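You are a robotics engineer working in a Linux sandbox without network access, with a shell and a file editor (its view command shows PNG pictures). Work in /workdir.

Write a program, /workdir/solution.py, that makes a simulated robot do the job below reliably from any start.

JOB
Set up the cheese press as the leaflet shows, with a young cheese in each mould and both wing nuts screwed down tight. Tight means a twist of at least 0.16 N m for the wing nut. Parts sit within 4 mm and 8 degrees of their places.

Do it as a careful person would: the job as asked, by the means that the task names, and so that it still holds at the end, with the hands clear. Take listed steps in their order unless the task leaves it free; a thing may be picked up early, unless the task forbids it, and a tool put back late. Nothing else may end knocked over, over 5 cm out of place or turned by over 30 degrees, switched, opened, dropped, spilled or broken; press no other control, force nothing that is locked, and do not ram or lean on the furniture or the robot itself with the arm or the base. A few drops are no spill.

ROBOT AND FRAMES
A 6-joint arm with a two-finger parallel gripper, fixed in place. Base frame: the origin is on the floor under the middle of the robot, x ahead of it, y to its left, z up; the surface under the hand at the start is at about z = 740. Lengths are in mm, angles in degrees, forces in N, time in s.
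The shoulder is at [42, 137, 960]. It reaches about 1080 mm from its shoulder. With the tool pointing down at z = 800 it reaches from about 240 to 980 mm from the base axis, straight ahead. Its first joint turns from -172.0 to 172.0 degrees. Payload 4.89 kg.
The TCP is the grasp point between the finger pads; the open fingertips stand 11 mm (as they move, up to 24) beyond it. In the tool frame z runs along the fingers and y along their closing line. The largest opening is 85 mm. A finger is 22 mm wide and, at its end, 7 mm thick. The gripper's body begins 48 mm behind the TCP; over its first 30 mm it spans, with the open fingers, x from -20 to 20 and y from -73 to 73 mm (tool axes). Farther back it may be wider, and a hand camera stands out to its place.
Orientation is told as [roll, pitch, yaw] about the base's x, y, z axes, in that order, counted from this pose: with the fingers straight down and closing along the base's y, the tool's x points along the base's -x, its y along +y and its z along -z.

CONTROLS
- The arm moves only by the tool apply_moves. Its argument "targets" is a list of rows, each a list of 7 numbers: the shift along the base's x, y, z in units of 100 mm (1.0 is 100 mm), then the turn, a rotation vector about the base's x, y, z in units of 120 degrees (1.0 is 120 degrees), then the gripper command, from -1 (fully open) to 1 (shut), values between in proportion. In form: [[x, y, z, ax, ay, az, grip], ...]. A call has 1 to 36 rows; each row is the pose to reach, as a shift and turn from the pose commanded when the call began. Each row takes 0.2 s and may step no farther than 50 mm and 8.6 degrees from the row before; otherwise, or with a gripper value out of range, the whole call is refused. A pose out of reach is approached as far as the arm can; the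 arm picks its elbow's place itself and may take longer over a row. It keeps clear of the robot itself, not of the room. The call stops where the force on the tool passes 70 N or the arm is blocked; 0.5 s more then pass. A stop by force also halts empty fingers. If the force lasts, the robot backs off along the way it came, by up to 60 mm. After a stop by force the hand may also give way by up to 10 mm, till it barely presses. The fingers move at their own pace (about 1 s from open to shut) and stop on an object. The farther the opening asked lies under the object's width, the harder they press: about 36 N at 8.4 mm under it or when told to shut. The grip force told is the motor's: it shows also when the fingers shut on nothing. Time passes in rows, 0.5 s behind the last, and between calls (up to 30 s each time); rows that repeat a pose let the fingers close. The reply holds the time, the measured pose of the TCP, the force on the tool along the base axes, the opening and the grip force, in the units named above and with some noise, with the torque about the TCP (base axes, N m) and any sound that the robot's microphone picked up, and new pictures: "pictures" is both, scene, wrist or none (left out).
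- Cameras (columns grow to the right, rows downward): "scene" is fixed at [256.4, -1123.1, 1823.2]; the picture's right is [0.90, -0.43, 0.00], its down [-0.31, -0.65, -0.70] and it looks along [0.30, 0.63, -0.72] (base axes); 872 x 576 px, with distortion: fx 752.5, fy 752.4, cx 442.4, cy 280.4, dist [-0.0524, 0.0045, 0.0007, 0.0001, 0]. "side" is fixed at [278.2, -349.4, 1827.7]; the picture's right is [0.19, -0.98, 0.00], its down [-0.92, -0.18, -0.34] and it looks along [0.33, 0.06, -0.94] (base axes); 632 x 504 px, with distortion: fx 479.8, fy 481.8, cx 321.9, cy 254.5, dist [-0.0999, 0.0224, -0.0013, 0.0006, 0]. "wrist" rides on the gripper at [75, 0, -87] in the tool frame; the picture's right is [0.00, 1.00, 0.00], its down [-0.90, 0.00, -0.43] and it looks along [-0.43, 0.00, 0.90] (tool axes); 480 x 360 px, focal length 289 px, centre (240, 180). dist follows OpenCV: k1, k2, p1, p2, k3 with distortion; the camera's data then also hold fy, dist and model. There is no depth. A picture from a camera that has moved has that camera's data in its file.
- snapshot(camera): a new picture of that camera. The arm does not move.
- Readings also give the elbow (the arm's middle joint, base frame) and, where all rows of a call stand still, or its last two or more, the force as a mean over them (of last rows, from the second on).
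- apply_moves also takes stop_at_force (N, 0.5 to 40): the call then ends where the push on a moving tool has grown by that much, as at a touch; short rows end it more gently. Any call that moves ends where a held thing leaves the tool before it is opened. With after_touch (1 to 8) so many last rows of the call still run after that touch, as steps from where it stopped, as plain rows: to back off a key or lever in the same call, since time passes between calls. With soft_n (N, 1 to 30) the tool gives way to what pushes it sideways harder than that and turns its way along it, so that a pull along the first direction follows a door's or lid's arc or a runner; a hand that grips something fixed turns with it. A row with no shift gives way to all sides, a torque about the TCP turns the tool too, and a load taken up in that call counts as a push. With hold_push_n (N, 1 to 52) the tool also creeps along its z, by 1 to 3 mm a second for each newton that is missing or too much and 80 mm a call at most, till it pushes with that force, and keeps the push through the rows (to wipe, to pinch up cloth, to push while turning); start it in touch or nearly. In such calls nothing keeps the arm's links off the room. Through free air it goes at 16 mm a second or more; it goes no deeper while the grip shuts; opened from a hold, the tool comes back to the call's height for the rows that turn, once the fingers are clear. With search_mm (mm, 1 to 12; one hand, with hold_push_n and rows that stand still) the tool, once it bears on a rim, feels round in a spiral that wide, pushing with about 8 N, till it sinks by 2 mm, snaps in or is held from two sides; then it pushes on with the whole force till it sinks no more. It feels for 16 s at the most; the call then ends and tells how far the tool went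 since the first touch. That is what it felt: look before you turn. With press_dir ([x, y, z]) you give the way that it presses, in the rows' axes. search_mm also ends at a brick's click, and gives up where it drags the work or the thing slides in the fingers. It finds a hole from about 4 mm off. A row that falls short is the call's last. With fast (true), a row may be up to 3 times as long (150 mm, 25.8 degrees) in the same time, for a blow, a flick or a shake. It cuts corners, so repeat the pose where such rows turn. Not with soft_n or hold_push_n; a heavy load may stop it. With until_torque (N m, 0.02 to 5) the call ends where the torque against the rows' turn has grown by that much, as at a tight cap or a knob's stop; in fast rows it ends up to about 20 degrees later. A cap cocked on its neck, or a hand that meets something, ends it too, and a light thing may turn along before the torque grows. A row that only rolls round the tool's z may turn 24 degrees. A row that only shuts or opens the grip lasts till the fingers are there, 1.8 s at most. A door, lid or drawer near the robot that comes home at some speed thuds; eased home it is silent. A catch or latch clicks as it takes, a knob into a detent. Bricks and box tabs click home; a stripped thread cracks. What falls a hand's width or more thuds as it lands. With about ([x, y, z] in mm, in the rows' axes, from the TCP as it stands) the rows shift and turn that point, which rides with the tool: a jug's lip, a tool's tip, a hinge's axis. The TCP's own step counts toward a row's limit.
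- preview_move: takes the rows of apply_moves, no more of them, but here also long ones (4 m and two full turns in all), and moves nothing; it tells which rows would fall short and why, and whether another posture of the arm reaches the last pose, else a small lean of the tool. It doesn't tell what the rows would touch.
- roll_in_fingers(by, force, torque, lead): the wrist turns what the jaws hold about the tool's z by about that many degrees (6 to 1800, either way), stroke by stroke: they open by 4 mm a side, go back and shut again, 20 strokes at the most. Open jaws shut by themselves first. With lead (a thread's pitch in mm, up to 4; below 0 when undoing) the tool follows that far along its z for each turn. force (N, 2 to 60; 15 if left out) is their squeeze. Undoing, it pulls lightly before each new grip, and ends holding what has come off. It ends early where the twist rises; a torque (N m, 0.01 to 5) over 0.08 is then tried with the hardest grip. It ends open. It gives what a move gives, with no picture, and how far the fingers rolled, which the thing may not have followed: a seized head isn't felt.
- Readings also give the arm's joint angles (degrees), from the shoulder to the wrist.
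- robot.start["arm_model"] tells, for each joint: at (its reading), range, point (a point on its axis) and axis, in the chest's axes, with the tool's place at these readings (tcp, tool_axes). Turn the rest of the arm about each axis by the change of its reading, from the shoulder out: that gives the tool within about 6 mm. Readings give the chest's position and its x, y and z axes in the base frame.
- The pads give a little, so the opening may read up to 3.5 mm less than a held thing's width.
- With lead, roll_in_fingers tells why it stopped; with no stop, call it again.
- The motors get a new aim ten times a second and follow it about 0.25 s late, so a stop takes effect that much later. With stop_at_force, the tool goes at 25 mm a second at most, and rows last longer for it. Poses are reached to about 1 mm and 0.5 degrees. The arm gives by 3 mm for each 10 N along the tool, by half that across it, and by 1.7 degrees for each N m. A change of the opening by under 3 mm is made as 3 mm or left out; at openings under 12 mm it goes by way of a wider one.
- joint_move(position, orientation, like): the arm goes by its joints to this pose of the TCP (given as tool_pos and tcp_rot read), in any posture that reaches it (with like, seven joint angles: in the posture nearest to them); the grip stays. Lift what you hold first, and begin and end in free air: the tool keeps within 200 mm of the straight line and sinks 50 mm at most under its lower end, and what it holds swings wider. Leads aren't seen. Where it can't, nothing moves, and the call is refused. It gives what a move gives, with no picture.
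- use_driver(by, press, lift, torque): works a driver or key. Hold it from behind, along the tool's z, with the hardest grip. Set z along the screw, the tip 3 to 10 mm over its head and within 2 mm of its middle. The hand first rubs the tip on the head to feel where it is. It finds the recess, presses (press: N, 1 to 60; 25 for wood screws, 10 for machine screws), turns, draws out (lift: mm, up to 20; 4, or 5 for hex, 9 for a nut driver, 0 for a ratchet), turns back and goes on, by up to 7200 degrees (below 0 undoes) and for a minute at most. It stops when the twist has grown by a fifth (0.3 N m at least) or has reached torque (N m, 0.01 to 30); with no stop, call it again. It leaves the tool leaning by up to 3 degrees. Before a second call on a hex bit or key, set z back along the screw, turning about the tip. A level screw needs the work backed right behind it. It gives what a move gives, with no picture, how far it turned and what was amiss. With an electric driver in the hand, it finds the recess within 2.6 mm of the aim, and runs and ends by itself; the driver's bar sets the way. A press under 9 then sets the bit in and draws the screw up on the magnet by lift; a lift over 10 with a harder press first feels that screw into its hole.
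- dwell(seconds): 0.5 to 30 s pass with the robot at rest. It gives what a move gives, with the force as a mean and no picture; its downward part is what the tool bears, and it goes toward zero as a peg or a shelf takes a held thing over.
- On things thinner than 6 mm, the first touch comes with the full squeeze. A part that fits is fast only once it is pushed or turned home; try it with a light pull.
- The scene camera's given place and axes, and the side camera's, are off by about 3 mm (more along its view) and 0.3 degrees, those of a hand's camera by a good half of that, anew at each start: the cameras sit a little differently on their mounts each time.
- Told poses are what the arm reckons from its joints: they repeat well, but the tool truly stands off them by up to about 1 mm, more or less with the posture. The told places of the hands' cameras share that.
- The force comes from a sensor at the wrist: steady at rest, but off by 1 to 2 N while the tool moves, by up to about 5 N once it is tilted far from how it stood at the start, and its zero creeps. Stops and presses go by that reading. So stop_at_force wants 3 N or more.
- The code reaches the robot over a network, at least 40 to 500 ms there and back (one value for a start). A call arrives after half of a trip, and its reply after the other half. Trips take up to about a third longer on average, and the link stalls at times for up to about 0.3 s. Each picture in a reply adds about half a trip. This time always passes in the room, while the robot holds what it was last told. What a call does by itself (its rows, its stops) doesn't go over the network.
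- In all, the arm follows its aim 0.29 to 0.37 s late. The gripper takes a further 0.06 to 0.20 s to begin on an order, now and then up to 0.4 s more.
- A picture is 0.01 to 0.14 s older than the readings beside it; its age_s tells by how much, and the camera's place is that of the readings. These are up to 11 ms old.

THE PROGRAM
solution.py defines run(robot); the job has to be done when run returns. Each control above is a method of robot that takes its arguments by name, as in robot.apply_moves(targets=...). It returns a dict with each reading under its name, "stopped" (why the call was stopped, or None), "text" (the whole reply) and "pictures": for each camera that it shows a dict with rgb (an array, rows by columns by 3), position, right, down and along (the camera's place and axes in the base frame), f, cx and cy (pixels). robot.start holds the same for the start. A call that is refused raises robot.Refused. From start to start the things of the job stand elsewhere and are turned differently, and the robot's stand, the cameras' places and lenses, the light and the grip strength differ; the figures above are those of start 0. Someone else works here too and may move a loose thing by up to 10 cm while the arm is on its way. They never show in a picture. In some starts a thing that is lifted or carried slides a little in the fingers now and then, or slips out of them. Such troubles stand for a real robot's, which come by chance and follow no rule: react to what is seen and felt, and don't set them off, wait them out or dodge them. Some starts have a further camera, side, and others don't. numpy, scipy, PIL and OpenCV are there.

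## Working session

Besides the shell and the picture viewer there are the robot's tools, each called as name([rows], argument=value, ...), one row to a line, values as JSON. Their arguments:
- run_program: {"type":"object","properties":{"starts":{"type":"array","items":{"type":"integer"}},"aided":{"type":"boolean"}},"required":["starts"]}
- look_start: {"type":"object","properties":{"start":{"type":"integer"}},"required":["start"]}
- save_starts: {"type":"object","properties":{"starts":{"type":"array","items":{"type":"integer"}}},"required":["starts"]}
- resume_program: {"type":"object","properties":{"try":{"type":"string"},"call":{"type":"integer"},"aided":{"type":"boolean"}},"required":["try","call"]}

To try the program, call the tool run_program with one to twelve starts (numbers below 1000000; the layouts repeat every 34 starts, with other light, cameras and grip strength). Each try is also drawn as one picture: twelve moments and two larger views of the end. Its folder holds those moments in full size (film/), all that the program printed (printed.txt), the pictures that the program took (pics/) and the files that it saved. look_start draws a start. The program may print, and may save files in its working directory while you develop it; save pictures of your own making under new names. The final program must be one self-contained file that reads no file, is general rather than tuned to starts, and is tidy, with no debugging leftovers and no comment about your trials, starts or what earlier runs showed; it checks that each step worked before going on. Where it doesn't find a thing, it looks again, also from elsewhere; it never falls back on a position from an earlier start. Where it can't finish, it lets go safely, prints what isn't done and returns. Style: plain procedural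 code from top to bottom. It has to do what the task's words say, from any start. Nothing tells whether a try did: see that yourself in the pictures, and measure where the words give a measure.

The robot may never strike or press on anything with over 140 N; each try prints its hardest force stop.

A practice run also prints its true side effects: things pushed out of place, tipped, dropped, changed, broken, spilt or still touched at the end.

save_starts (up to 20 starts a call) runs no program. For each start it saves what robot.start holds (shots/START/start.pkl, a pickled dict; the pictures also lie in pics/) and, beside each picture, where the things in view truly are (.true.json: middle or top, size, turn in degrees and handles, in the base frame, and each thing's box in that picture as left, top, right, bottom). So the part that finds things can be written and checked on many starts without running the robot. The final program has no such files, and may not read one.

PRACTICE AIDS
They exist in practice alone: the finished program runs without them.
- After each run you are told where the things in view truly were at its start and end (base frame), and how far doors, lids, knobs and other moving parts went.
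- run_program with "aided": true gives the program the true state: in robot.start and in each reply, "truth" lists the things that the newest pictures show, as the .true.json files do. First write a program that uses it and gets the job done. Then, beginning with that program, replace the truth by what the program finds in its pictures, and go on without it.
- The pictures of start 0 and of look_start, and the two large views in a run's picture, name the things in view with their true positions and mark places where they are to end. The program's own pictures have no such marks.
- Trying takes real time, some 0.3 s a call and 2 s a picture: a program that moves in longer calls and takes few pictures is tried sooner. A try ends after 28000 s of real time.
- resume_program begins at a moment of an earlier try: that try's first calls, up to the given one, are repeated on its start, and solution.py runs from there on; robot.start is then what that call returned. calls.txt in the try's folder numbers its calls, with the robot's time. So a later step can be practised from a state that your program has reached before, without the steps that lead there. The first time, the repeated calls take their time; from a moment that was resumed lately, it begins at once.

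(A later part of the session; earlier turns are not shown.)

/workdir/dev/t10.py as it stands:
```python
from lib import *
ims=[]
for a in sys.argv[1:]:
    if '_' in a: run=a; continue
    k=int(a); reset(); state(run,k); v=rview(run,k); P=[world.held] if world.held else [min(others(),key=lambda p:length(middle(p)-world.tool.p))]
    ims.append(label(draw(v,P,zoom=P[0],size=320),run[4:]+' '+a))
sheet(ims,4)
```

```bash
cd /workdir; for d in runs/019_* runs/013_*; do grep -B1 -A3 '\[3, 0.2, 3' $d/log.txt | grep -E 'fit .*0.1, 0.1, 0.1|check_grasp' | sed "s|^|${d:5} |" | sed -E 's/\[0.1, 0.1, 0.1[^]]*\]//; s/moved.* at / at /' | cut -c1-170; done; cd dev; OMP_NUM_THREADS=1 python3 t10.py 019_start47 83 84 85 86
```

```text
019_start42   fit wing nut v1  s=0.48  at [663.5, 506.7, 773.7] err [0.6, -0.0, -0.3] tilt 90.2/86 dyaw -3.5
019_start42   check_grasp support 0.70/0.67 grasp [20.9, -0.4, 12.8] err [-0.8, 0.7, 0.3] tilt 88.8/86 dyaw -3.0
019_start42   fit wing nut v1  s=0.54  at [722.6, 366.3, 951.3] err [-0.4, 0.4, -2.3] tilt 0.4/4 dyaw 0.2
019_start42   check_grasp support 0.66/0.63 grasp [-0.7, -0.1, 29.2] err [-0.4, 0.3, -1.2] tilt 0.4/4 dyaw 0.4
019_start47   fit tray v1  s=0.39  at [779.0, 347.5, 796.8] err [-0.2, -0.5, 3.5] tilt 1.2/1 dyaw -0.8
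019_start47   check_grasp support 0.63/0.60 grasp [-0.7, -44.3, 35.7] err [-0.2, -0.1, -1.6] tilt 2.9/1 dyaw -0.6
019_start47   fit mould v1  s=0.15  at [775.3, 390.9, 800.3] err [1.1, -0.1, 6.3] tilt 0.2/0
019_start47   check_grasp support 0.71/0.68 grasp [1.5, 0.0, 67.5] err [0.3, -1.2, 3.3] tilt 0.6/0
019_start47   fit mould v1  s=0.46  at [579.0, 322.4, 763.7] err [0.1, 0.1, 2.7] tilt 0.6/2
019_start47   check_grasp support 0.82/0.79 grasp [2.7, -0.1, 68.9] err [0.1, 0.1, 1.2] tilt 1.9/2
019_start51   fit bar v1  s=0.39  at [616.9, 376.5, 764.1] err [-0.1, -0.5, 5.1] tilt 0.1/5 dyaw -0.2
019_start51   check_grasp support 0.76/0.73 grasp [63.3, -0.3, 64.5] err [0.4, -0.4, 0.7] tilt 3.3/5 dyaw -0.4
019_start52   fit mould v1  s=0.35  at [737.9, 331.2, 801.5] err [0.0, 0.3, 6.5] tilt 0.2/0
019_start52   check_grasp support 0.87/0.84 grasp [-0.6, -0.1, 69.6] err [-0.1, 0.2, 1.1] tilt 0.4/0
019_start65   fit tray v1  s=0.50  at [718.7, 377.4, 796.8] err [0.7, 0.4, 3.5] tilt 0.2/1 dyaw -0.7
019_start65   check_grasp support 0.73/0.70 grasp [-0.3, -43.5, 35.0] err [0.4, 0.3, -0.5] tilt 0.8/1 dyaw -0.6
019_start65   fit mould v1  s=0.24  at [723.3, 332.0, 800.7] err [1.4, 1.0, -0.3] tilt 0.2/1
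019_start65   check_grasp support 0.88/0.85 grasp [1.0, -0.1, 63.9] err [0.3, -0.3, 0.3] tilt 0.6/1
019_start65   fit follower v1  s=0.29  at [723.3, 331.5, 864.3] err [0.2, -0.5, 10.3] tilt 0.2/0
019_start65   check_grasp support 0.79/0.76 grasp [0.3, -0.1, 69.1] err [-0.7, 0.5, 0.9] tilt 0.7/0
019_start65   fit wing nut v1  s=0.46  at [729.6, 261.2, 952.1] err [-0.5, 0.1, -2.5] tilt 0.2/4 dyaw -0.4
019_start65   check_grasp support 0.70/0.67 grasp [-3.7, -0.1, 31.0] err [-1.2, 2.1, -4.1] tilt 3.0/4 dyaw -0.5
013_start10   fit tray v1  s=0.57  at [670.9, 305.3, 796.8] err [-0.4, 0.3, -0.5] tilt 1.6/0 dyaw -0.3
013_start10   check_grasp support 0.79/0.76 grasp [-0.2, -43.7, 31.1] err [-0.8, 0.1, -0.6] tilt 1.0/0 dyaw -1.1
013_start10   fit spring v1  s=0.30  at [681.3, 189.1, 952.7] err [1.3, -5.9, -11.3] tilt 0.2/1
013_start10   check_grasp support 0.57/0.54 grasp [-3.8, -0.0, 39.6] err [1.5, -6.7, -12.5] tilt 8.3/1
013_start10   fit spring v1  s=0.45  at [695.9, 55.1, 764.3] err [0.9, 8.1, -14.7] tilt 0.2/3
013_start10   check_grasp support 0.65/0.62 grasp [-3.9, -0.1, 40.6] err [0.8, 7.7, -15.7] tilt 1.4/3
013_start3   fit spring v1  s=0.69  at [716.1, 430.2, 953.3] err [0.1, -0.8, -0.7] tilt 0.2/0
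013_start3   check_grasp support 0.76/0.73 grasp [-1.6, -0.1, 38.9] err [0.1, -1.6, -0.9] tilt 2.7/0
```

View /workdir/dev/v.png

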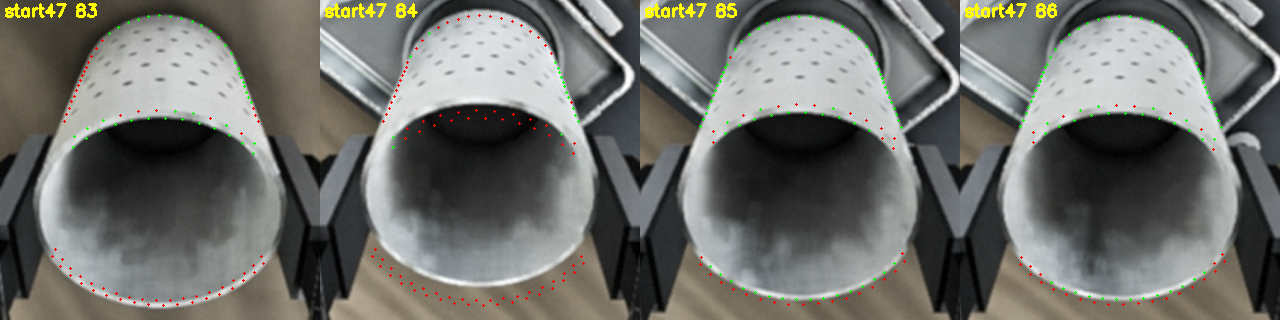

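```bash
cd /workdir; wc -l src/*.py; cat src/a_head.py src/b_models.py
```

```text
   83 src/a_head.py
  154 src/b_models.py
  254 src/c_vision.py
  130 src/d_arm.py
  141 src/e_grips.py
  118 src/f_moves.py
  109 src/g_stock.py
  151 src/h_handling.py
  175 src/i_press.py
   89 src/j_run.py
 1404 total
"""Sets up the cheese press: tray, moulds, cheeses, followers, bar, springs, wing nuts.

The hand camera finds the parts by colour and outline and fits their edges. Every move is
checked against what was seen, and every step is checked by force, grip width and picture.
Lengths are in mm, angles in degrees, forces in N and torques in N m.
"""
from itertools import product
from types import SimpleNamespace as Record

import cv2
import numpy as np
from scipy import ndimage
from scipy.optimize import least_squares
from scipy.spatial import ConvexHull
from scipy.spatial.transform import Rotation

X, Y, Z = np.eye(3)
TOOL_DOWN = np.diag([-1.0, 1.0, -1.0])
OPEN = 85.0

world = Record()


# ---------------------------------------------------------------- small geometry

def turn(axis, degrees):
    return Rotation.from_rotvec(np.multiply(axis, degrees), degrees=True).as_matrix()


def rotvec(R):
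    return Rotation.from_matrix(R).as_rotvec(degrees=True)


def length(v):
    return np.linalg.norm(v, axis=-1)


def unit(v):
    return v / np.maximum(length(v), 1e-9)[..., None]


def heading(v):
    return np.degrees(np.arctan2(v[1], v[0]))


def angle_between(a, b):
    return np.degrees(np.arccos(np.clip(unit(a) @ unit(b), -1, 1)))


def pose(p, R):
    return Record(p=np.array(p, float), R=R)


def shifted(a, shift):
    return pose(a.p + shift, a.R)


def compose(a, b):
    return pose(a.p + a.R @ b.p, a.R @ b.R)


def inverse(a):
    return pose(-a.R.T @ a.p, a.R.T)


def set_pose(thing, a):
    thing.p, thing.R = a.p.copy(), a.R


def hand_turn(yaw, tilt=0.0, lean=0.0):
    """The tool pointing down at this yaw; a positive tilt lowers the camera's side."""
    return turn(Z, yaw) @ turn(X, lean) @ turn(Y, -tilt) @ TOOL_DOWN


def tilt_of(R):
    return angle_between(R[:, 2], Z)


def stood_up(R):
    """These axes after the shortest turn that makes their z upright."""
    return turn(unit(np.cross(R[:, 2], Z)), tilt_of(R)) @ R


# ---------------------------------------------------------------- shapes of the things
# A thing is a set of convex solids. Its origin is the middle of its underside, z is up.

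def box(size, bottom=0.0, x=0.0, y=0.0):
    corners = np.array(list(product((-0.5, 0.5), (-0.5, 0.5), (0, 1))))
    return corners * size + [x, y, bottom]


def circle(radius, z, x=0.0):
    a = np.linspace(0, 2 * np.pi, int(np.clip(radius * 2, 24, 48)), endpoint=False)
    return np.c_[x + radius * np.cos(a), radius * np.sin(a), np.full(len(a), z)]


def lathe(profile, x=0.0):
    rim = circle(profile[0][0], 0) / profile[0][0]
    return np.vstack([rim * radius + [x, 0, z] for radius, z in profile])


def rounded(radius, bottom, top, fillet):
    """An upright cylinder with rounded edges."""
    arc = [(radius - fillet * (1 - np.sin(a)), fillet * (1 - np.cos(a))) for a in np.radians([0, 30, 60, 90])]
    return lathe([(r, bottom + z) for r, z in arc] + [(r, top - z) for r, z in arc])


def prism(outline, thickness):
    return np.array([(x, side * thickness / 2, z) for x, z in outline for side in (-1, 1)])


def make_solid(corners):
    """Corners, face planes, and the face planes with bevels added for telling distances."""
    faces = np.unique(ConvexHull(corners).equations.round(5), axis=0)
    bevels = unit(np.array([d for d in product((-1.0, 0, 1), repeat=3) if any(d)]))
    hull = np.vstack([faces, np.c_[bevels, -(corners @ bevels.T).max(0)]])
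    middle = (corners.min(0) + corners.max(0)) / 2
    return Record(corners=corners, faces=faces, hull=hull, middle=middle,
                  radius=length(corners - middle).max())


def edge_samples(corners, spacing):
    """Points along a solid's edges, each with its direction and its two faces' normals."""
    hull = ConvexHull(corners)
    normals, samples = hull.equations[:, :3], []
    for i, k in product(range(len(normals)), range(3)):
        j = hull.neighbors[i, k]
        if j > i and normals[i] @ normals[j] < 0.9999:
            a, b = corners[np.delete(hull.simplices[i], k)]
            count = max(1, round(length(b - a) / spacing))
            samples += [(a + (b - a) * (n + 0.5) / count, unit(b - a), normals[i], normals[j])
                        for n in range(count)]
    return samples


UPRIGHT, ON_SIDE, ON_HEAD = turn(X, 0), turn(X, 90), turn(X, 180)


def make_shape(name, solids, spacing, colour, rests=(UPRIGHT,), yaws=(0,), rims=()):
    """colour: limits of its tone; rests: the ways it can lie, the usual one first; yaws: the
    turns in which to look for it upright; rims: (radius, z, x, facing) of its holes."""
    samples = [s for corners in solids for s in edge_samples(corners, spacing)]
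    for radius, z, x, facing in rims:
        samples += [(p, unit(np.cross(Z, p - x * X)), facing * Z, 0 * Z)
                    for p in circle(radius, z, x)]
    corners = np.vstack(solids)
    low, high = corners.min(0), corners.max(0)
    return Record(name=name, solids=[make_solid(c) for c in solids], edges=np.array(samples),
                  corners=corners, size=high - low, middle=(low + high) / 2,
                  colour=np.array(colour), rests=rests, yaws=yaws, round=len(yaws) == 1)


ROD_X, ROD_TOP, SEAT_X = 116.0, 188.0, 45.0
WING = [(9.5, 3.5), (13.1, 3.6), (21.5, 14), (21.1, 21.8), (14.1, 22.7), (7.7, 13)]
SIDES = (-1, 1)
HALF_TURN = range(0, 180, 15)
WOOD = ((-1.0, 0.27), (-0.04, 0.055), (-0.028, 0.028))
GREY = ((-0.9, 1.0), (-0.21, -0.02), (-0.06, 0.04))

SLATE = make_shape(
    "slate",
    [box((280, 124, 26))]
    + [box((24.7, 6.7, 6.5), 26, a * 62.6, b * 49.6) for a in SIDES for b in SIDES]
    + [box((6.7, 39.5, 6.5), 26, a * 97.7) for a in SIDES]
    + [lathe([(9, 26), (9, 29.4)], a * ROD_X) for a in SIDES]
    + [lathe([(4, 29.4), (4, 186), (3.1, ROD_TOP)], a * ROD_X) for a in SIDES],
    5, ((-1.4, 0.0), (-0.34, -0.13), (-0.08, 0.02)), yaws=HALF_TURN)
LEAFLET = make_shape(
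    "leaflet", [prism([(-96.5, 0), (96.5, 0), (49.5, 265)], 420)],
    12, ((0.15, 1.0), (-0.2, 0.03), (-0.06, 0.04)), yaws=range(-45, 46, 15))
TRAY = make_shape(
    "tray",
    [box((180, 84, 4))]
    + [box((186, 3, 19.4), 0, 0, a * 43.5) for a in SIDES]
    + [box((3, 84, 19.4), 0, a * 91.5) for a in SIDES]
    + [lathe([(35, 4), (35, 10.4)], a * SEAT_X) for a in SIDES],
    5, GREY, yaws=HALF_TURN,
    rims=[(31, 4.2, a * SEAT_X, 1) for a in SIDES])
BAR = make_shape(
    "bar", [box((276, 36, 16))],
    6, ((-1.6, 0.3), (0.17, 0.6), (-0.03, 0.2)), yaws=HALF_TURN,
    rims=[(5.1, 8 + b * 8, a * ROD_X, b) for a in SIDES for b in SIDES])
MOULD = make_shape(
    "mould", [lathe([(30.2, 0), (30.2, 70)])],
    4, GREY, (UPRIGHT, ON_SIDE, ON_HEAD), rims=[(28.3, 70, 0, 1)])
CHEESE = make_shape(
    "cheese", [rounded(25.9, 0, 40, 3.5)],
    4, ((-0.3, 1.0), (-0.12, 0.2), (-0.13, 0.04)), (UPRIGHT, ON_SIDE))
FOLLOWER = make_shape(
    "follower", [rounded(26, 0, 12, 1.2), rounded(14, 6, 56, 0.8)],
    4, ((-0.7, 0.8), (0.04, 0.3), (-0.08, 0.02)), (UPRIGHT, turn(X, 105.3), ON_HEAD))
SPRING = make_shape(
    "spring", [lathe([(10, 0), (10, 32)])],
    3, GREY, (UPRIGHT, ON_SIDE), rims=[(4.8, 32, 0, 1), (4.8, 0, 0, -1)])
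NUT = make_shape(
    "wing nut",
    [lathe([(9.7, 0), (8, 12.2)])] + [prism(WING, 3.7) * [a, 1, 1] for a in SIDES],
    2, ((-1.4, 0.8), (0.17, 1.1), (-0.35, -0.06)),
    (ON_SIDE, ON_SIDE @ turn(Z, 22), ON_SIDE @ turn(Z, -22), turn(X, 123), UPRIGHT, ON_HEAD), HALF_TURN,
    [(4.2, 12.2, 0, 1), (4.2, 0, 0, -1)])
SHAPES = [SLATE, LEAFLET, TRAY, BAR, MOULD, FOLLOWER, CHEESE, SPRING, NUT]


def fingertip(width):
    """How far the fingertips stand beyond the TCP at this opening."""
    return np.interp(width, [0, 19, 36, 44, 55, 70.6, 85.3], [24.3, 24.6, 23.2, 22.2, 20.5, 16.6, 11.3])


def finger_corners(width):
    """The fingers and their links as convex solids in the tool frame, a little too large."""
    y, z = width / 2, fingertip(width)
    finger = [(y - 1, z + 1), (y + 8, z + 1), (y + 12, z - 10), (y + 15, z - 45), (y - 1, z - 45)]
    link = [(y - 1, z - 42), (y + 31, z - 42), (y + 35, z - 52), (73, -80), (4, -80)]
    return [prism(outline, thickness)[:, [1, 0, 2]] * [1, side, 1]
            for outline, thickness in ((finger, 24), (link, 34)) for side in SIDES]


def make_part(shape, spot, R):
    """A thing at rest on the table with its middle over the spot."""
    p = np.array([spot[0], spot[1], 0.0]) - R @ shape.middle
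    p[2] = world.table - (shape.corners @ R[2]).min()
    return Record(shape=shape, p=p, R=R, known=True, placed=False)


def middle(part):
    return part.p + part.R @ part.shape.middle


def upright(part):
    return part.R[2, 2] > 0.95


def others(part=None):
    """The things whose places are known, but for this one."""
    return [other for other in world.parts if other.known and other is not part]
```

```bash
cd /workdir; cat src/c_vision.py src/d_arm.py
```

```text
# ---------------------------------------------------------------- seeing

def make_view(picture, tool, width):
    """A picture from the hand camera with the tool's pose, and masks of what the fingers
    (past_fingers) and the held thing (clear) leave in sight."""
    rgb = np.asarray(picture["rgb"], np.float32)
    view = Record(rgb=rgb, tool=tool, f=picture["f"], tone=None,
                  centre=np.array([picture["cx"], picture["cy"]]) - 0.5)
    view.past_fingers = 1 - paint(view, [tool.p + c @ tool.R.T for c in finger_corners(width)])
    load = paint(view, solid_corners([world.held] if world.held else []))
    view.clear = view.past_fingers * (1 - cv2.dilate(load, np.ones((5, 5))))
    return view


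def camera(view):
    return compose(view.tool, world.mount)


def project(view, points, eye=None):
    eye = eye or camera(view)
    local = (points - eye.p) @ eye.R
    return view.centre + view.f * local[..., :2] / np.maximum(local[..., 2:], 1.0)


def sample(image, uv, how=cv2.INTER_LINEAR):
    uv = np.clip(uv, -1e4, 1e4).astype(np.float32)
    return cv2.remap(image, uv[..., 0], uv[..., 1], how)


def fill(size, point_sets):
    """A mask of the convex hulls of some sets of pixel places."""
    mask = np.zeros(size, np.uint8)
    for points in point_sets:
        outline = cv2.convexHull(np.round(np.clip(points, -2e4, 2e4) * 8).astype(np.int32))
        cv2.fillConvexPoly(mask, outline, 1, shift=3)
    return mask.astype(np.float32)


def paint(view, corner_sets):
    return fill(view.rgb.shape[:2], [project(view, corners) for corners in corner_sets])


def solid_corners(parts):
    return [part.p + solid.corners @ part.R.T for part in parts for solid in part.shape.solids]


def within(tones, limits):
    """1 where a tone lies within the limits, 0 where it does not, with soft borders."""
    low, high = np.transpose(limits)
    depth = np.minimum(tones - low, high - tones) / [0.15, 0.025, 0.015]
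    return np.clip(depth.min(2) + 0.5, 0, 1).astype(np.float32)


def tone(view):
    """Brightness, yellowness and redness of each pixel, as logarithms relative to the table
    round about it. Sheen and shade count as table where no sharp edge sets them off."""
    if view.tone is None:
        red, green, blue = np.log(cv2.GaussianBlur(view.rgb, (0, 0), 0.8) + 12).transpose(2, 0, 1)
        raw = np.dstack([green, green - blue, red - green + 0.55 * (blue - green)])
        pixels = raw[view.clear > 0][::11]
        view.wood = np.median(pixels, axis=0) if world.wood is None else world.wood
        for spread in (0.08, 0.05, 0.03, 0.03):
            near = length((pixels - view.wood) / [10, 1, 1]) < spread
            if near.sum() > 300:
                view.wood = np.median(pixels[near], axis=0)
        raw -= view.wood
        soft = cv2.GaussianBlur(raw * np.float32([1, 2, 2]), (0, 0), 1)
        slope = length(np.dstack(np.gradient(soft, axis=(0, 1))))
        steep = slope > np.clip(3.5 * np.median(slope[view.clear > 0]), 0.03, 0.06)
        patches, count = ndimage.label(~ndimage.binary_dilation(steep) & (view.clear > 0))
        woody = ndimage.mean(within(raw, WOOD), patches, np.arange(count + 1)) > 0.6
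        weight = (woody[patches] & (patches > 0))[2::4, 2::4, None].astype(np.float32)
        total = cv2.GaussianBlur(np.dstack([raw[2::4, 2::4] * weight, weight]), (0, 0), 5)
        view.tone = raw - cv2.resize(total[..., :3] / (total[..., 3:] + 0.02), raw.shape[1::-1])
        view.tone[..., 1] += np.interp(view.tone[..., 0], [-0.7, -0.1, 0.15, 0.5], [-0.035, -0.012, 0.01, 0.08])
    return view.tone


def table_colour(views):
    for view in views:
        tone(view)
        view.tone = None
    return np.median([view.wood for view in views], axis=0)


def level_grid(centre, cells, cell):
    """Points of a square, level grid; rows run along x and columns along y."""
    steps = np.arange(-cells, cells + 1) * cell
    return centre + steps[:, None, None] * X + steps[None, :, None] * Y


def hidden(points, eye, parts):
    """Which points lie behind some solid as seen from the eye."""
    blocked = np.zeros(len(points), bool)
    for part in parts:
        local, origin = (points - part.p) @ part.R, (eye - part.p) @ part.R
        rays = origin - local
        for solid in part.shape.solids:
            near = length(np.cross(solid.middle - local, unit(rays))) < solid.radius
            if near.any():
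                height = local[near] @ solid.faces[:, :3].T + solid.faces[:, 3] + 0.3
                rate = rays[near] @ solid.faces[:, :3].T
                crossing = -height / np.where(abs(rate) < 1e-9, 1e-9, rate)
                enter = np.where(rate < 0, crossing, 0).max(1, initial=0)
                leave = np.where(rate >= 0, crossing, 1).min(1, initial=1)
                blocked[near] |= enter < leave
    return blocked


def visible_edges(part, view):
    """Edge points that should show: in the part's frame, as pixels, and their normals there."""
    eye = camera(view)
    points, along, face_a, face_b = part.shape.edges.transpose(1, 0, 2)
    rays = (eye.p - part.p) @ part.R - points
    front_a, front_b = (rays * face_a).sum(1) > 0, (rays * face_b).sum(1) > 0
    sharp = (face_a * face_b).sum(1) < 0.7
    shown = (front_a != front_b) | (sharp & front_a)
    points, along = points[shown], along[shown]
    placed = part.p + points @ part.R.T
    uv = project(view, placed, eye)
    normals = unit(project(view, placed + 0.1 * along @ part.R.T, eye) - uv)[:, ::-1] * [1, -1]
    mask = view.past_fingers if part is world.held else view.clear
    keep = sample(mask, uv[:, None] + normals[:, None] * [[-2], [2]]).min(1) > 0.99
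    keep[keep] = ~hidden(placed[keep], eye.p, others(part) + [part])
    return points[keep], uv[keep], normals[keep]


def nearest_edges(view, uv, normals, reach):
    """For each point, the offset along its normal to a strong edge near it, and if there is one."""
    steps = np.arange(-reach - 1, reach + 1.01, 0.5)
    line = uv[:, None] + steps[:, None] * normals[:, None]
    sideways = normals[:, None, ::-1] * [1, -1]
    profile = sum(sample(view.rgb, line + k * sideways, cv2.INTER_CUBIC) for k in (-1, 0, 1)) / 3
    slope = length(profile[:, 2:] - profile[:, :-2])
    before, peak, after = slope[:, :-2], slope[:, 1:-1], slope[:, 2:]
    score = peak * (peak >= before) * (peak >= after) * np.exp(-0.7 * (steps[2:-2] / reach) ** 2)
    best = np.arange(len(uv)), score.argmax(1)
    bend = np.minimum(before[best] - 2 * peak[best] + after[best], -1e-6)
    offset = steps[2:-2][best[1]] + np.clip(0.25 * (before[best] - after[best]) / bend, -0.25, 0.25)
    return offset, score[best] > 12


def edge_matches(part, views, reach):
    matches = []
    for view in views:
        points, uv, normals = visible_edges(part, view)
        if len(points):
            offset, found = nearest_edges(view, uv, normals, reach)
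            matches.append(Record(view=view, points=points, normals=normals, offset=offset,
                                  found=found, target=uv + normals * offset[:, None]))
    return matches


def support(part, views, unseen=0.0):
    """The share of the part's edges that the pictures bear out; unseen if they hardly show it."""
    hits = [m.found & (abs(m.offset) < np.clip(170 / length(middle(part) - camera(m.view).p), 1.1, 1.7))
            for m in edge_matches(part, views, 2)]
    return (sum(h.sum() for h in hits) + 10 * unseen) / (sum(map(len, hits)) + 10)


def fit(part, views, leeway, axes=np.eye(3), reaches=(5, 3, 2, 1.5), mount_leeway=(0,) * 6):
    """Moves the part onto its edges in the pictures and returns their support. leeway is the
    doubt about its shift along and turn about the axes; mount_leeway that about the camera."""
    leeway = np.array([*leeway, *mount_leeway], float)
    free = leeway > 0
    first, pivot, mount = pose(part.p, part.R), middle(part), world.mount

    def apply(values):
        change = np.zeros(12)
        change[free] = values * leeway[free]
        spin = turn(axes @ change[3:6], 1)
        part.p, part.R = pivot + axes @ change[:3] + spin @ (first.p - pivot), spin @ first.R
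        world.mount = compose(mount, pose(change[6:9], turn(change[9:], 1)))

    def misfit(values, matches, scale):
        apply(values)
        gaps = [((project(m.view, part.p + m.points @ part.R.T) - m.target) * m.normals).sum(1)[m.found]
                for m in matches]
        return np.concatenate([np.sign(g) * scale * np.sqrt(np.log1p((g / scale) ** 2)) for g in gaps] + [1.5 * values])

    values = np.zeros(free.sum())
    for reach in reaches:
        matches = edge_matches(part, views, reach)
        values = least_squares(misfit, values, args=(matches, reach / 3), xtol=1e-4, ftol=1e-4, max_nfev=12).x
        apply(values)
    return support(part, views)


def fit_on_table(part, views, doubt=4.0, reaches=(5, 3, 2, 1.5)):
    spin = 0 if part.shape.round and abs(part.R[2, 2]) > 0.9 else 8
    return fit(part, views, (doubt, doubt, 0, 0, 0, spin), reaches=reaches)


def outline_match(shape, spot, rest, layers):
    """The rest pose near a spot whose outline best parts the shape's colour from the table."""
    cell = max(1.5, length(shape.size) / 70)
    inner, slack = int(0.62 * length(shape.size) / cell) + 6, int(6 + 0.2 * length(shape.size) / cell)
    grid = level_grid(spot, inner + slack, cell)
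    warped = [(camera(view).p, cv2.split(sample(maps, project(view, grid)))) for view, maps in layers]
    warped.sort(key=lambda w: -w[1][2][2 * slack:-2 * slack, 2 * slack:-2 * slack].mean() / length(w[0] - spot))

    def rate(yaw):
        part = make_part(shape, spot, turn(Z, yaw) @ rest)
        sums = np.zeros((4, 2 * slack + 1, 2 * slack + 1))
        for eye, (own, wood, shown) in warped[:4]:
            flat = [eye + (c - eye) * (spot[2] - eye[2]) / (c[:, 2:] - eye[2]) for c in solid_corners([part])]
            inside = fill((2 * inner + 1,) * 2, [(f - spot)[:, 1::-1] / cell + inner for f in flat])
            around = cv2.dilate(inside, np.ones((9, 9))) - inside
            for total, image, mask in zip(sums, (own - wood, shown) * 2, (inside, inside, around, around)):
                total += cv2.matchTemplate(image, mask, cv2.TM_CCORR) / max(mask.sum(), 1)
        score = (sums[0] / (sums[1] + 0.15) - sums[2] / (sums[3] + 0.15)) / 2
        part.p[:2] += (np.array(np.unravel_index(score.argmax(), score.shape)) - slack) * cell
        return Record(score=score.max(), part=part, yaw=yaw)

    yaws = np.arange(0, 360, 15) if abs(rest[2, 2]) < 0.9 else shape.yaws
    best = max(map(rate, yaws), key=lambda r: r.score)
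    for step in (7, 3.5, 1.5) if len(yaws) > 1 else ():
        best = max([best, rate(best.yaw - step), rate(best.yaw + step)], key=lambda r: r.score)
    best.settled = abs(middle(best.part) - spot)[:2].max() < 0.5 * slack * cell
    return best


def detect(shape, views, centre, radius, rests, count=1):
    """Up to count things of this shape on the table, among what known things do not explain."""
    layers = []
    for view in views:
        unexplained = view.clear * (1 - cv2.dilate(paint(view, solid_corners(others())), np.ones((3, 3))))
        wood = within(tone(view), WOOD)
        maps = np.dstack([within(tone(view), shape.colour) * (1 - wood), wood, np.ones_like(wood)])
        layers.append((view, maps * unexplained[..., None]))
    level = world.table + min(shape.size[2] / 2, 25)
    grid = level_grid(np.array([*centre[:2], level]), int(radius / 4), 4)
    total = sum(sample(maps, project(view, grid)) for view, maps in layers)
    own, wood = (total[..., k] / (total[..., 2] + 0.3) for k in (0, 1))
    blur = np.sqrt(shape.size[0] * shape.size[1]) / 14
    heat = (ndimage.gaussian_filter(own, blur) - ndimage.gaussian_filter(own, 3 * blur)) \
        * np.minimum(1, 2 * ndimage.gaussian_filter(wood, 3 * blur))
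    peaks = np.argwhere((heat == ndimage.maximum_filter(heat, int(4 * blur) + 3)) & (heat > 0.03))
    rated = []
    for peak, rest in product(sorted(map(tuple, peaks), key=lambda peak: -heat[peak])[:count + 4], rests):
        match = outline_match(shape, grid[peak], rest, layers)
        for _ in range(2):
            if match.score > 0.2 and not match.settled:
                match = outline_match(shape, np.array([*middle(match.part)[:2], level]), rest, layers)
        if match.score > 0.43:
            match.edges = fit_on_table(match.part, views, 4 + blur / 2, (4 + blur // 2, 4, 3, 2, 1.5))
            rated.append(match)
    found = []
    for match in sorted(rated, key=lambda r: -r.score * r.edges ** 2):
        if match.edges > 0.55 and all(length(middle(match.part) - middle(f)) > shape.size[1] for f in found):
            found.append(match.part)
    return found[:count]


# ---------------------------------------------------------------- the arm and its room
# A stance is the TCP's place followed by three wrist angles in radians: the dip of the
# wrist's middle link and the last two joints. Straight lines between stances are paths.

UPPER_ARM, FOREARM, WRIST_ASIDE, WRIST_LINK, WRIST_TO_TCP = 425.0, 392.0, 134.0, 100.0, 242.0


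def stance(tool):
    along = tool.R[:, 2]
    wrist = tool.p - WRIST_TO_TCP * along - world.shoulder
    swing = np.arctan2(wrist[1], wrist[0]) - np.arcsin(min(1, WRIST_ASIDE / length(wrist[:2])))
    out = np.array([np.cos(swing), np.sin(swing), 0])
    aside = np.cross(Z, out)
    link = unit(np.cross(along, aside))
    return np.array([*tool.p, np.arctan2(-link[2], link @ out), np.arccos(along @ aside),
                     np.arctan2(-tool.R[:, 0] @ np.cross(along, link), -tool.R[:, 0] @ link)])


def arm_at(stances):
    """For each stance: the tool's axes, the elbow's bend, if it is reached, and the arm as balls."""
    p = stances[:, :3] - world.shoulder
    dip, sway, roll = stances[:, 3:].T[..., None]
    offset = (WRIST_ASIDE + WRIST_TO_TCP * np.cos(sway[:, 0])) / length(p[:, :2])
    swing = np.arctan2(p[:, 1], p[:, 0]) - np.arcsin(np.clip(offset, -1, 1))
    out = np.c_[np.cos(swing), np.sin(swing), 0 * swing]
    aside = np.cross(Z, out)
    link = np.cos(dip) * out - np.sin(dip) * Z
    along = np.cos(sway) * aside - np.sin(sway) * (np.cos(dip) * Z + np.sin(dip) * out)
    across = -np.cos(roll) * link - np.sin(roll) * np.cross(along, link)
    wrist = p - WRIST_TO_TCP * along
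    end = wrist - WRIST_LINK * link - WRIST_ASIDE * aside
    cosine = (length(end) ** 2 - UPPER_ARM ** 2 - FOREARM ** 2) / (2 * UPPER_ARM * FOREARM)
    bend = np.arccos(np.clip(cosine, -1, 1))
    lean = np.arctan2((end * out).sum(1), end[:, 2]) \
        - np.arctan2(FOREARM * np.sin(bend), UPPER_ARM + FOREARM * np.cos(bend))
    elbow = UPPER_ARM * (np.sin(lean)[:, None] * out + np.cos(lean)[:, None] * Z)
    balls = ([(elbow + k * aside, 65) for k in (25, 85, 145)]
             + [(elbow + k * (end - elbow), 57) for k in np.linspace(0.14, 1.04, 16)]
             + [(end + k * aside, 41) for k in np.linspace(34, WRIST_ASIDE, 6)]
             + [(wrist - k * link, 41) for k in np.linspace(0, 130, 7)]
             + [(wrist + k * along, 41) for k in np.linspace(15, 115, 6)])
    bend = np.degrees(bend)
    reached = (bend > 6) & (bend < 150) & (abs(roll[:, 0]) < np.radians(173)) & (abs(sway[:, 0] - np.pi / 2) < 1.1)
    return Record(R=np.stack([across, np.cross(along, across), along], axis=2), bend=bend, reached=reached,
                  balls=np.stack([b[0] for b in balls], axis=1) + world.shoulder, radii=[b[1] for b in balls])


def hand_balls(width):
    """The gripper and its camera as rows of x, y, z and radius in the tool frame."""
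    y, z = width / 2, fingertip(width)
    finger = ([(x, y + 4, z - k, 4.5) for x in (-7, 0, 7) for k in (4, 12, 22, 32)]
              + [(x, y + 6.5, z - k, 5.5) for x in (-4, 4) for k in (13, 22, 31, 40)]
              + [(x, y + k, z - 53, 10) for x in (-5, 5) for k in (10, 24)]
              + [(0, y / 2 + 36, -58, 17), (0, 50, -80, 20), (0, 22, -66, 21)])
    body = ([(0, 0, -98, 42), (0, 0, -115, 41), (80, 0, -98, 23), (50, 0, -115, 18)]
            + [(-34, y, z, 22) for y in (-8, 8) for z in (-88, -108)])
    return np.vstack([body, finger, np.multiply(finger, [1, -1, 1, 1])])


def load_balls(part, grasp):
    steps = [np.linspace(-size / 2 + 3, size / 2 - 3, int(size / 12) + 2) for size in part.shape.size]
    points = grasp.p + (part.shape.middle + np.array(list(product(*steps)))) @ grasp.R.T
    if part.shape.round:
        points = points[length(((points - grasp.p) @ grasp.R)[:, :2]) < part.shape.size[0] / 2]
    return np.c_[points, np.full(len(points), 5)]


def distance_to(parts, points, limit):
    """How far each point is from the nearest of the parts, up to a limit."""
    distances = np.full(points.shape[:-1], float(limit))
    for part in parts:
        local = (points - part.p) @ part.R
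        close = (abs(local - part.shape.middle) - part.shape.size / 2).max(-1) < limit
        for solid in part.shape.solids if close.any() else ():
            outside = (local[close] @ solid.hull[:, :3].T + solid.hull[:, 3]).max(1)
            distances[close] = np.minimum(distances[close], outside)
    return distances


def clearance(stances, balls, parts):
    """For each stance, the gap (up to 30) between robot and room; -99 if it is out of reach."""
    arm = arm_at(stances)
    hand = stances[:, None, :3] + balls[:, :3] @ arm.R.transpose(0, 2, 1)
    centres = np.concatenate([arm.balls, hand], axis=1)
    radii = np.r_[arm.radii, balls[:, 3]]
    above_table = centres[..., 2] - world.table + np.where(radii < 8, 15, 0)
    room = np.minimum(above_table, world.wall - centres[..., 0])
    gaps = np.minimum(room, distance_to(parts, centres, 90)) - radii
    return np.where(arm.reached, np.minimum(gaps.min(1), 30), -99)


def raised(start, height):
    """The stance lifted to a height, and drawn in as far as the arm's reach asks."""
    if start[2] >= height:
        return start
    inward = unit((world.shoulder - start[:3]) * [1, 1, 0])
    tries = np.array([[*(start[:2] + k * inward[:2]), height, *start[3:]] for k in range(0, 400, 4)])
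    return tries[np.argmax(arm_at(tries).bend > min(22, arm_at(start[None]).bend[0]))]


def leg(a, b):
    """Stances from a to b, one for each row, gathering and losing speed gently."""
    fine = a + np.linspace(0, 1, 9)[:, None] * (b - a)
    R = arm_at(fine).R
    rows = 8 * max(length(b[:3] - a[:3]) / 8 / 46, length(rotvec(R[1:] @ R[:-1].transpose(0, 2, 1))).max() / 8)
    count = int(np.ceil(rows)) + 2 if rows > 1 else 2
    speeds = np.minimum(1, np.minimum(np.arange(1, count + 1), np.arange(count, 0, -1)) / 3)
    return a + (np.cumsum(speeds) / speeds.sum())[:, None] * (b - a)


def plan_path(start, goal, balls, parts):
    """The corners of a low way up, across and down that keeps well clear, or None."""
    a, b = stance(start), stance(goal)
    lowest = 0 if length(goal.p - start.p) < 90 else 150
    best, least = None, np.inf
    for height in world.table + np.array([lowest, 180, 210, 240, 270, 300, 340, 390, 440]):
        corners = [a, raised(a, height), raised(b, height), b]
        path = np.vstack([np.linspace(c, d, 2 + int(length((d - c) * [1, 1, 1, 240, 240, 140]) / 10))
                          for c, d in zip(corners, corners[1:])])
        gaps = clearance(path, balls, parts)
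        gone = np.r_[0, np.cumsum(length(np.diff(path[:, :3], axis=0)))]
        wanted = np.minimum(np.minimum(gaps[0] + 0.15 * gone, gaps[-1] + 0.15 * (gone[-1] - gone)), 20)
        lack = (wanted - gaps).max()
        if gaps[-1] > 0 and gaps.min() > min(gaps[0], gaps[-1], 10) - 2.5 and lack < least - 2:
            best, least = corners, lack
        if least < 2:
            break
    return best
```

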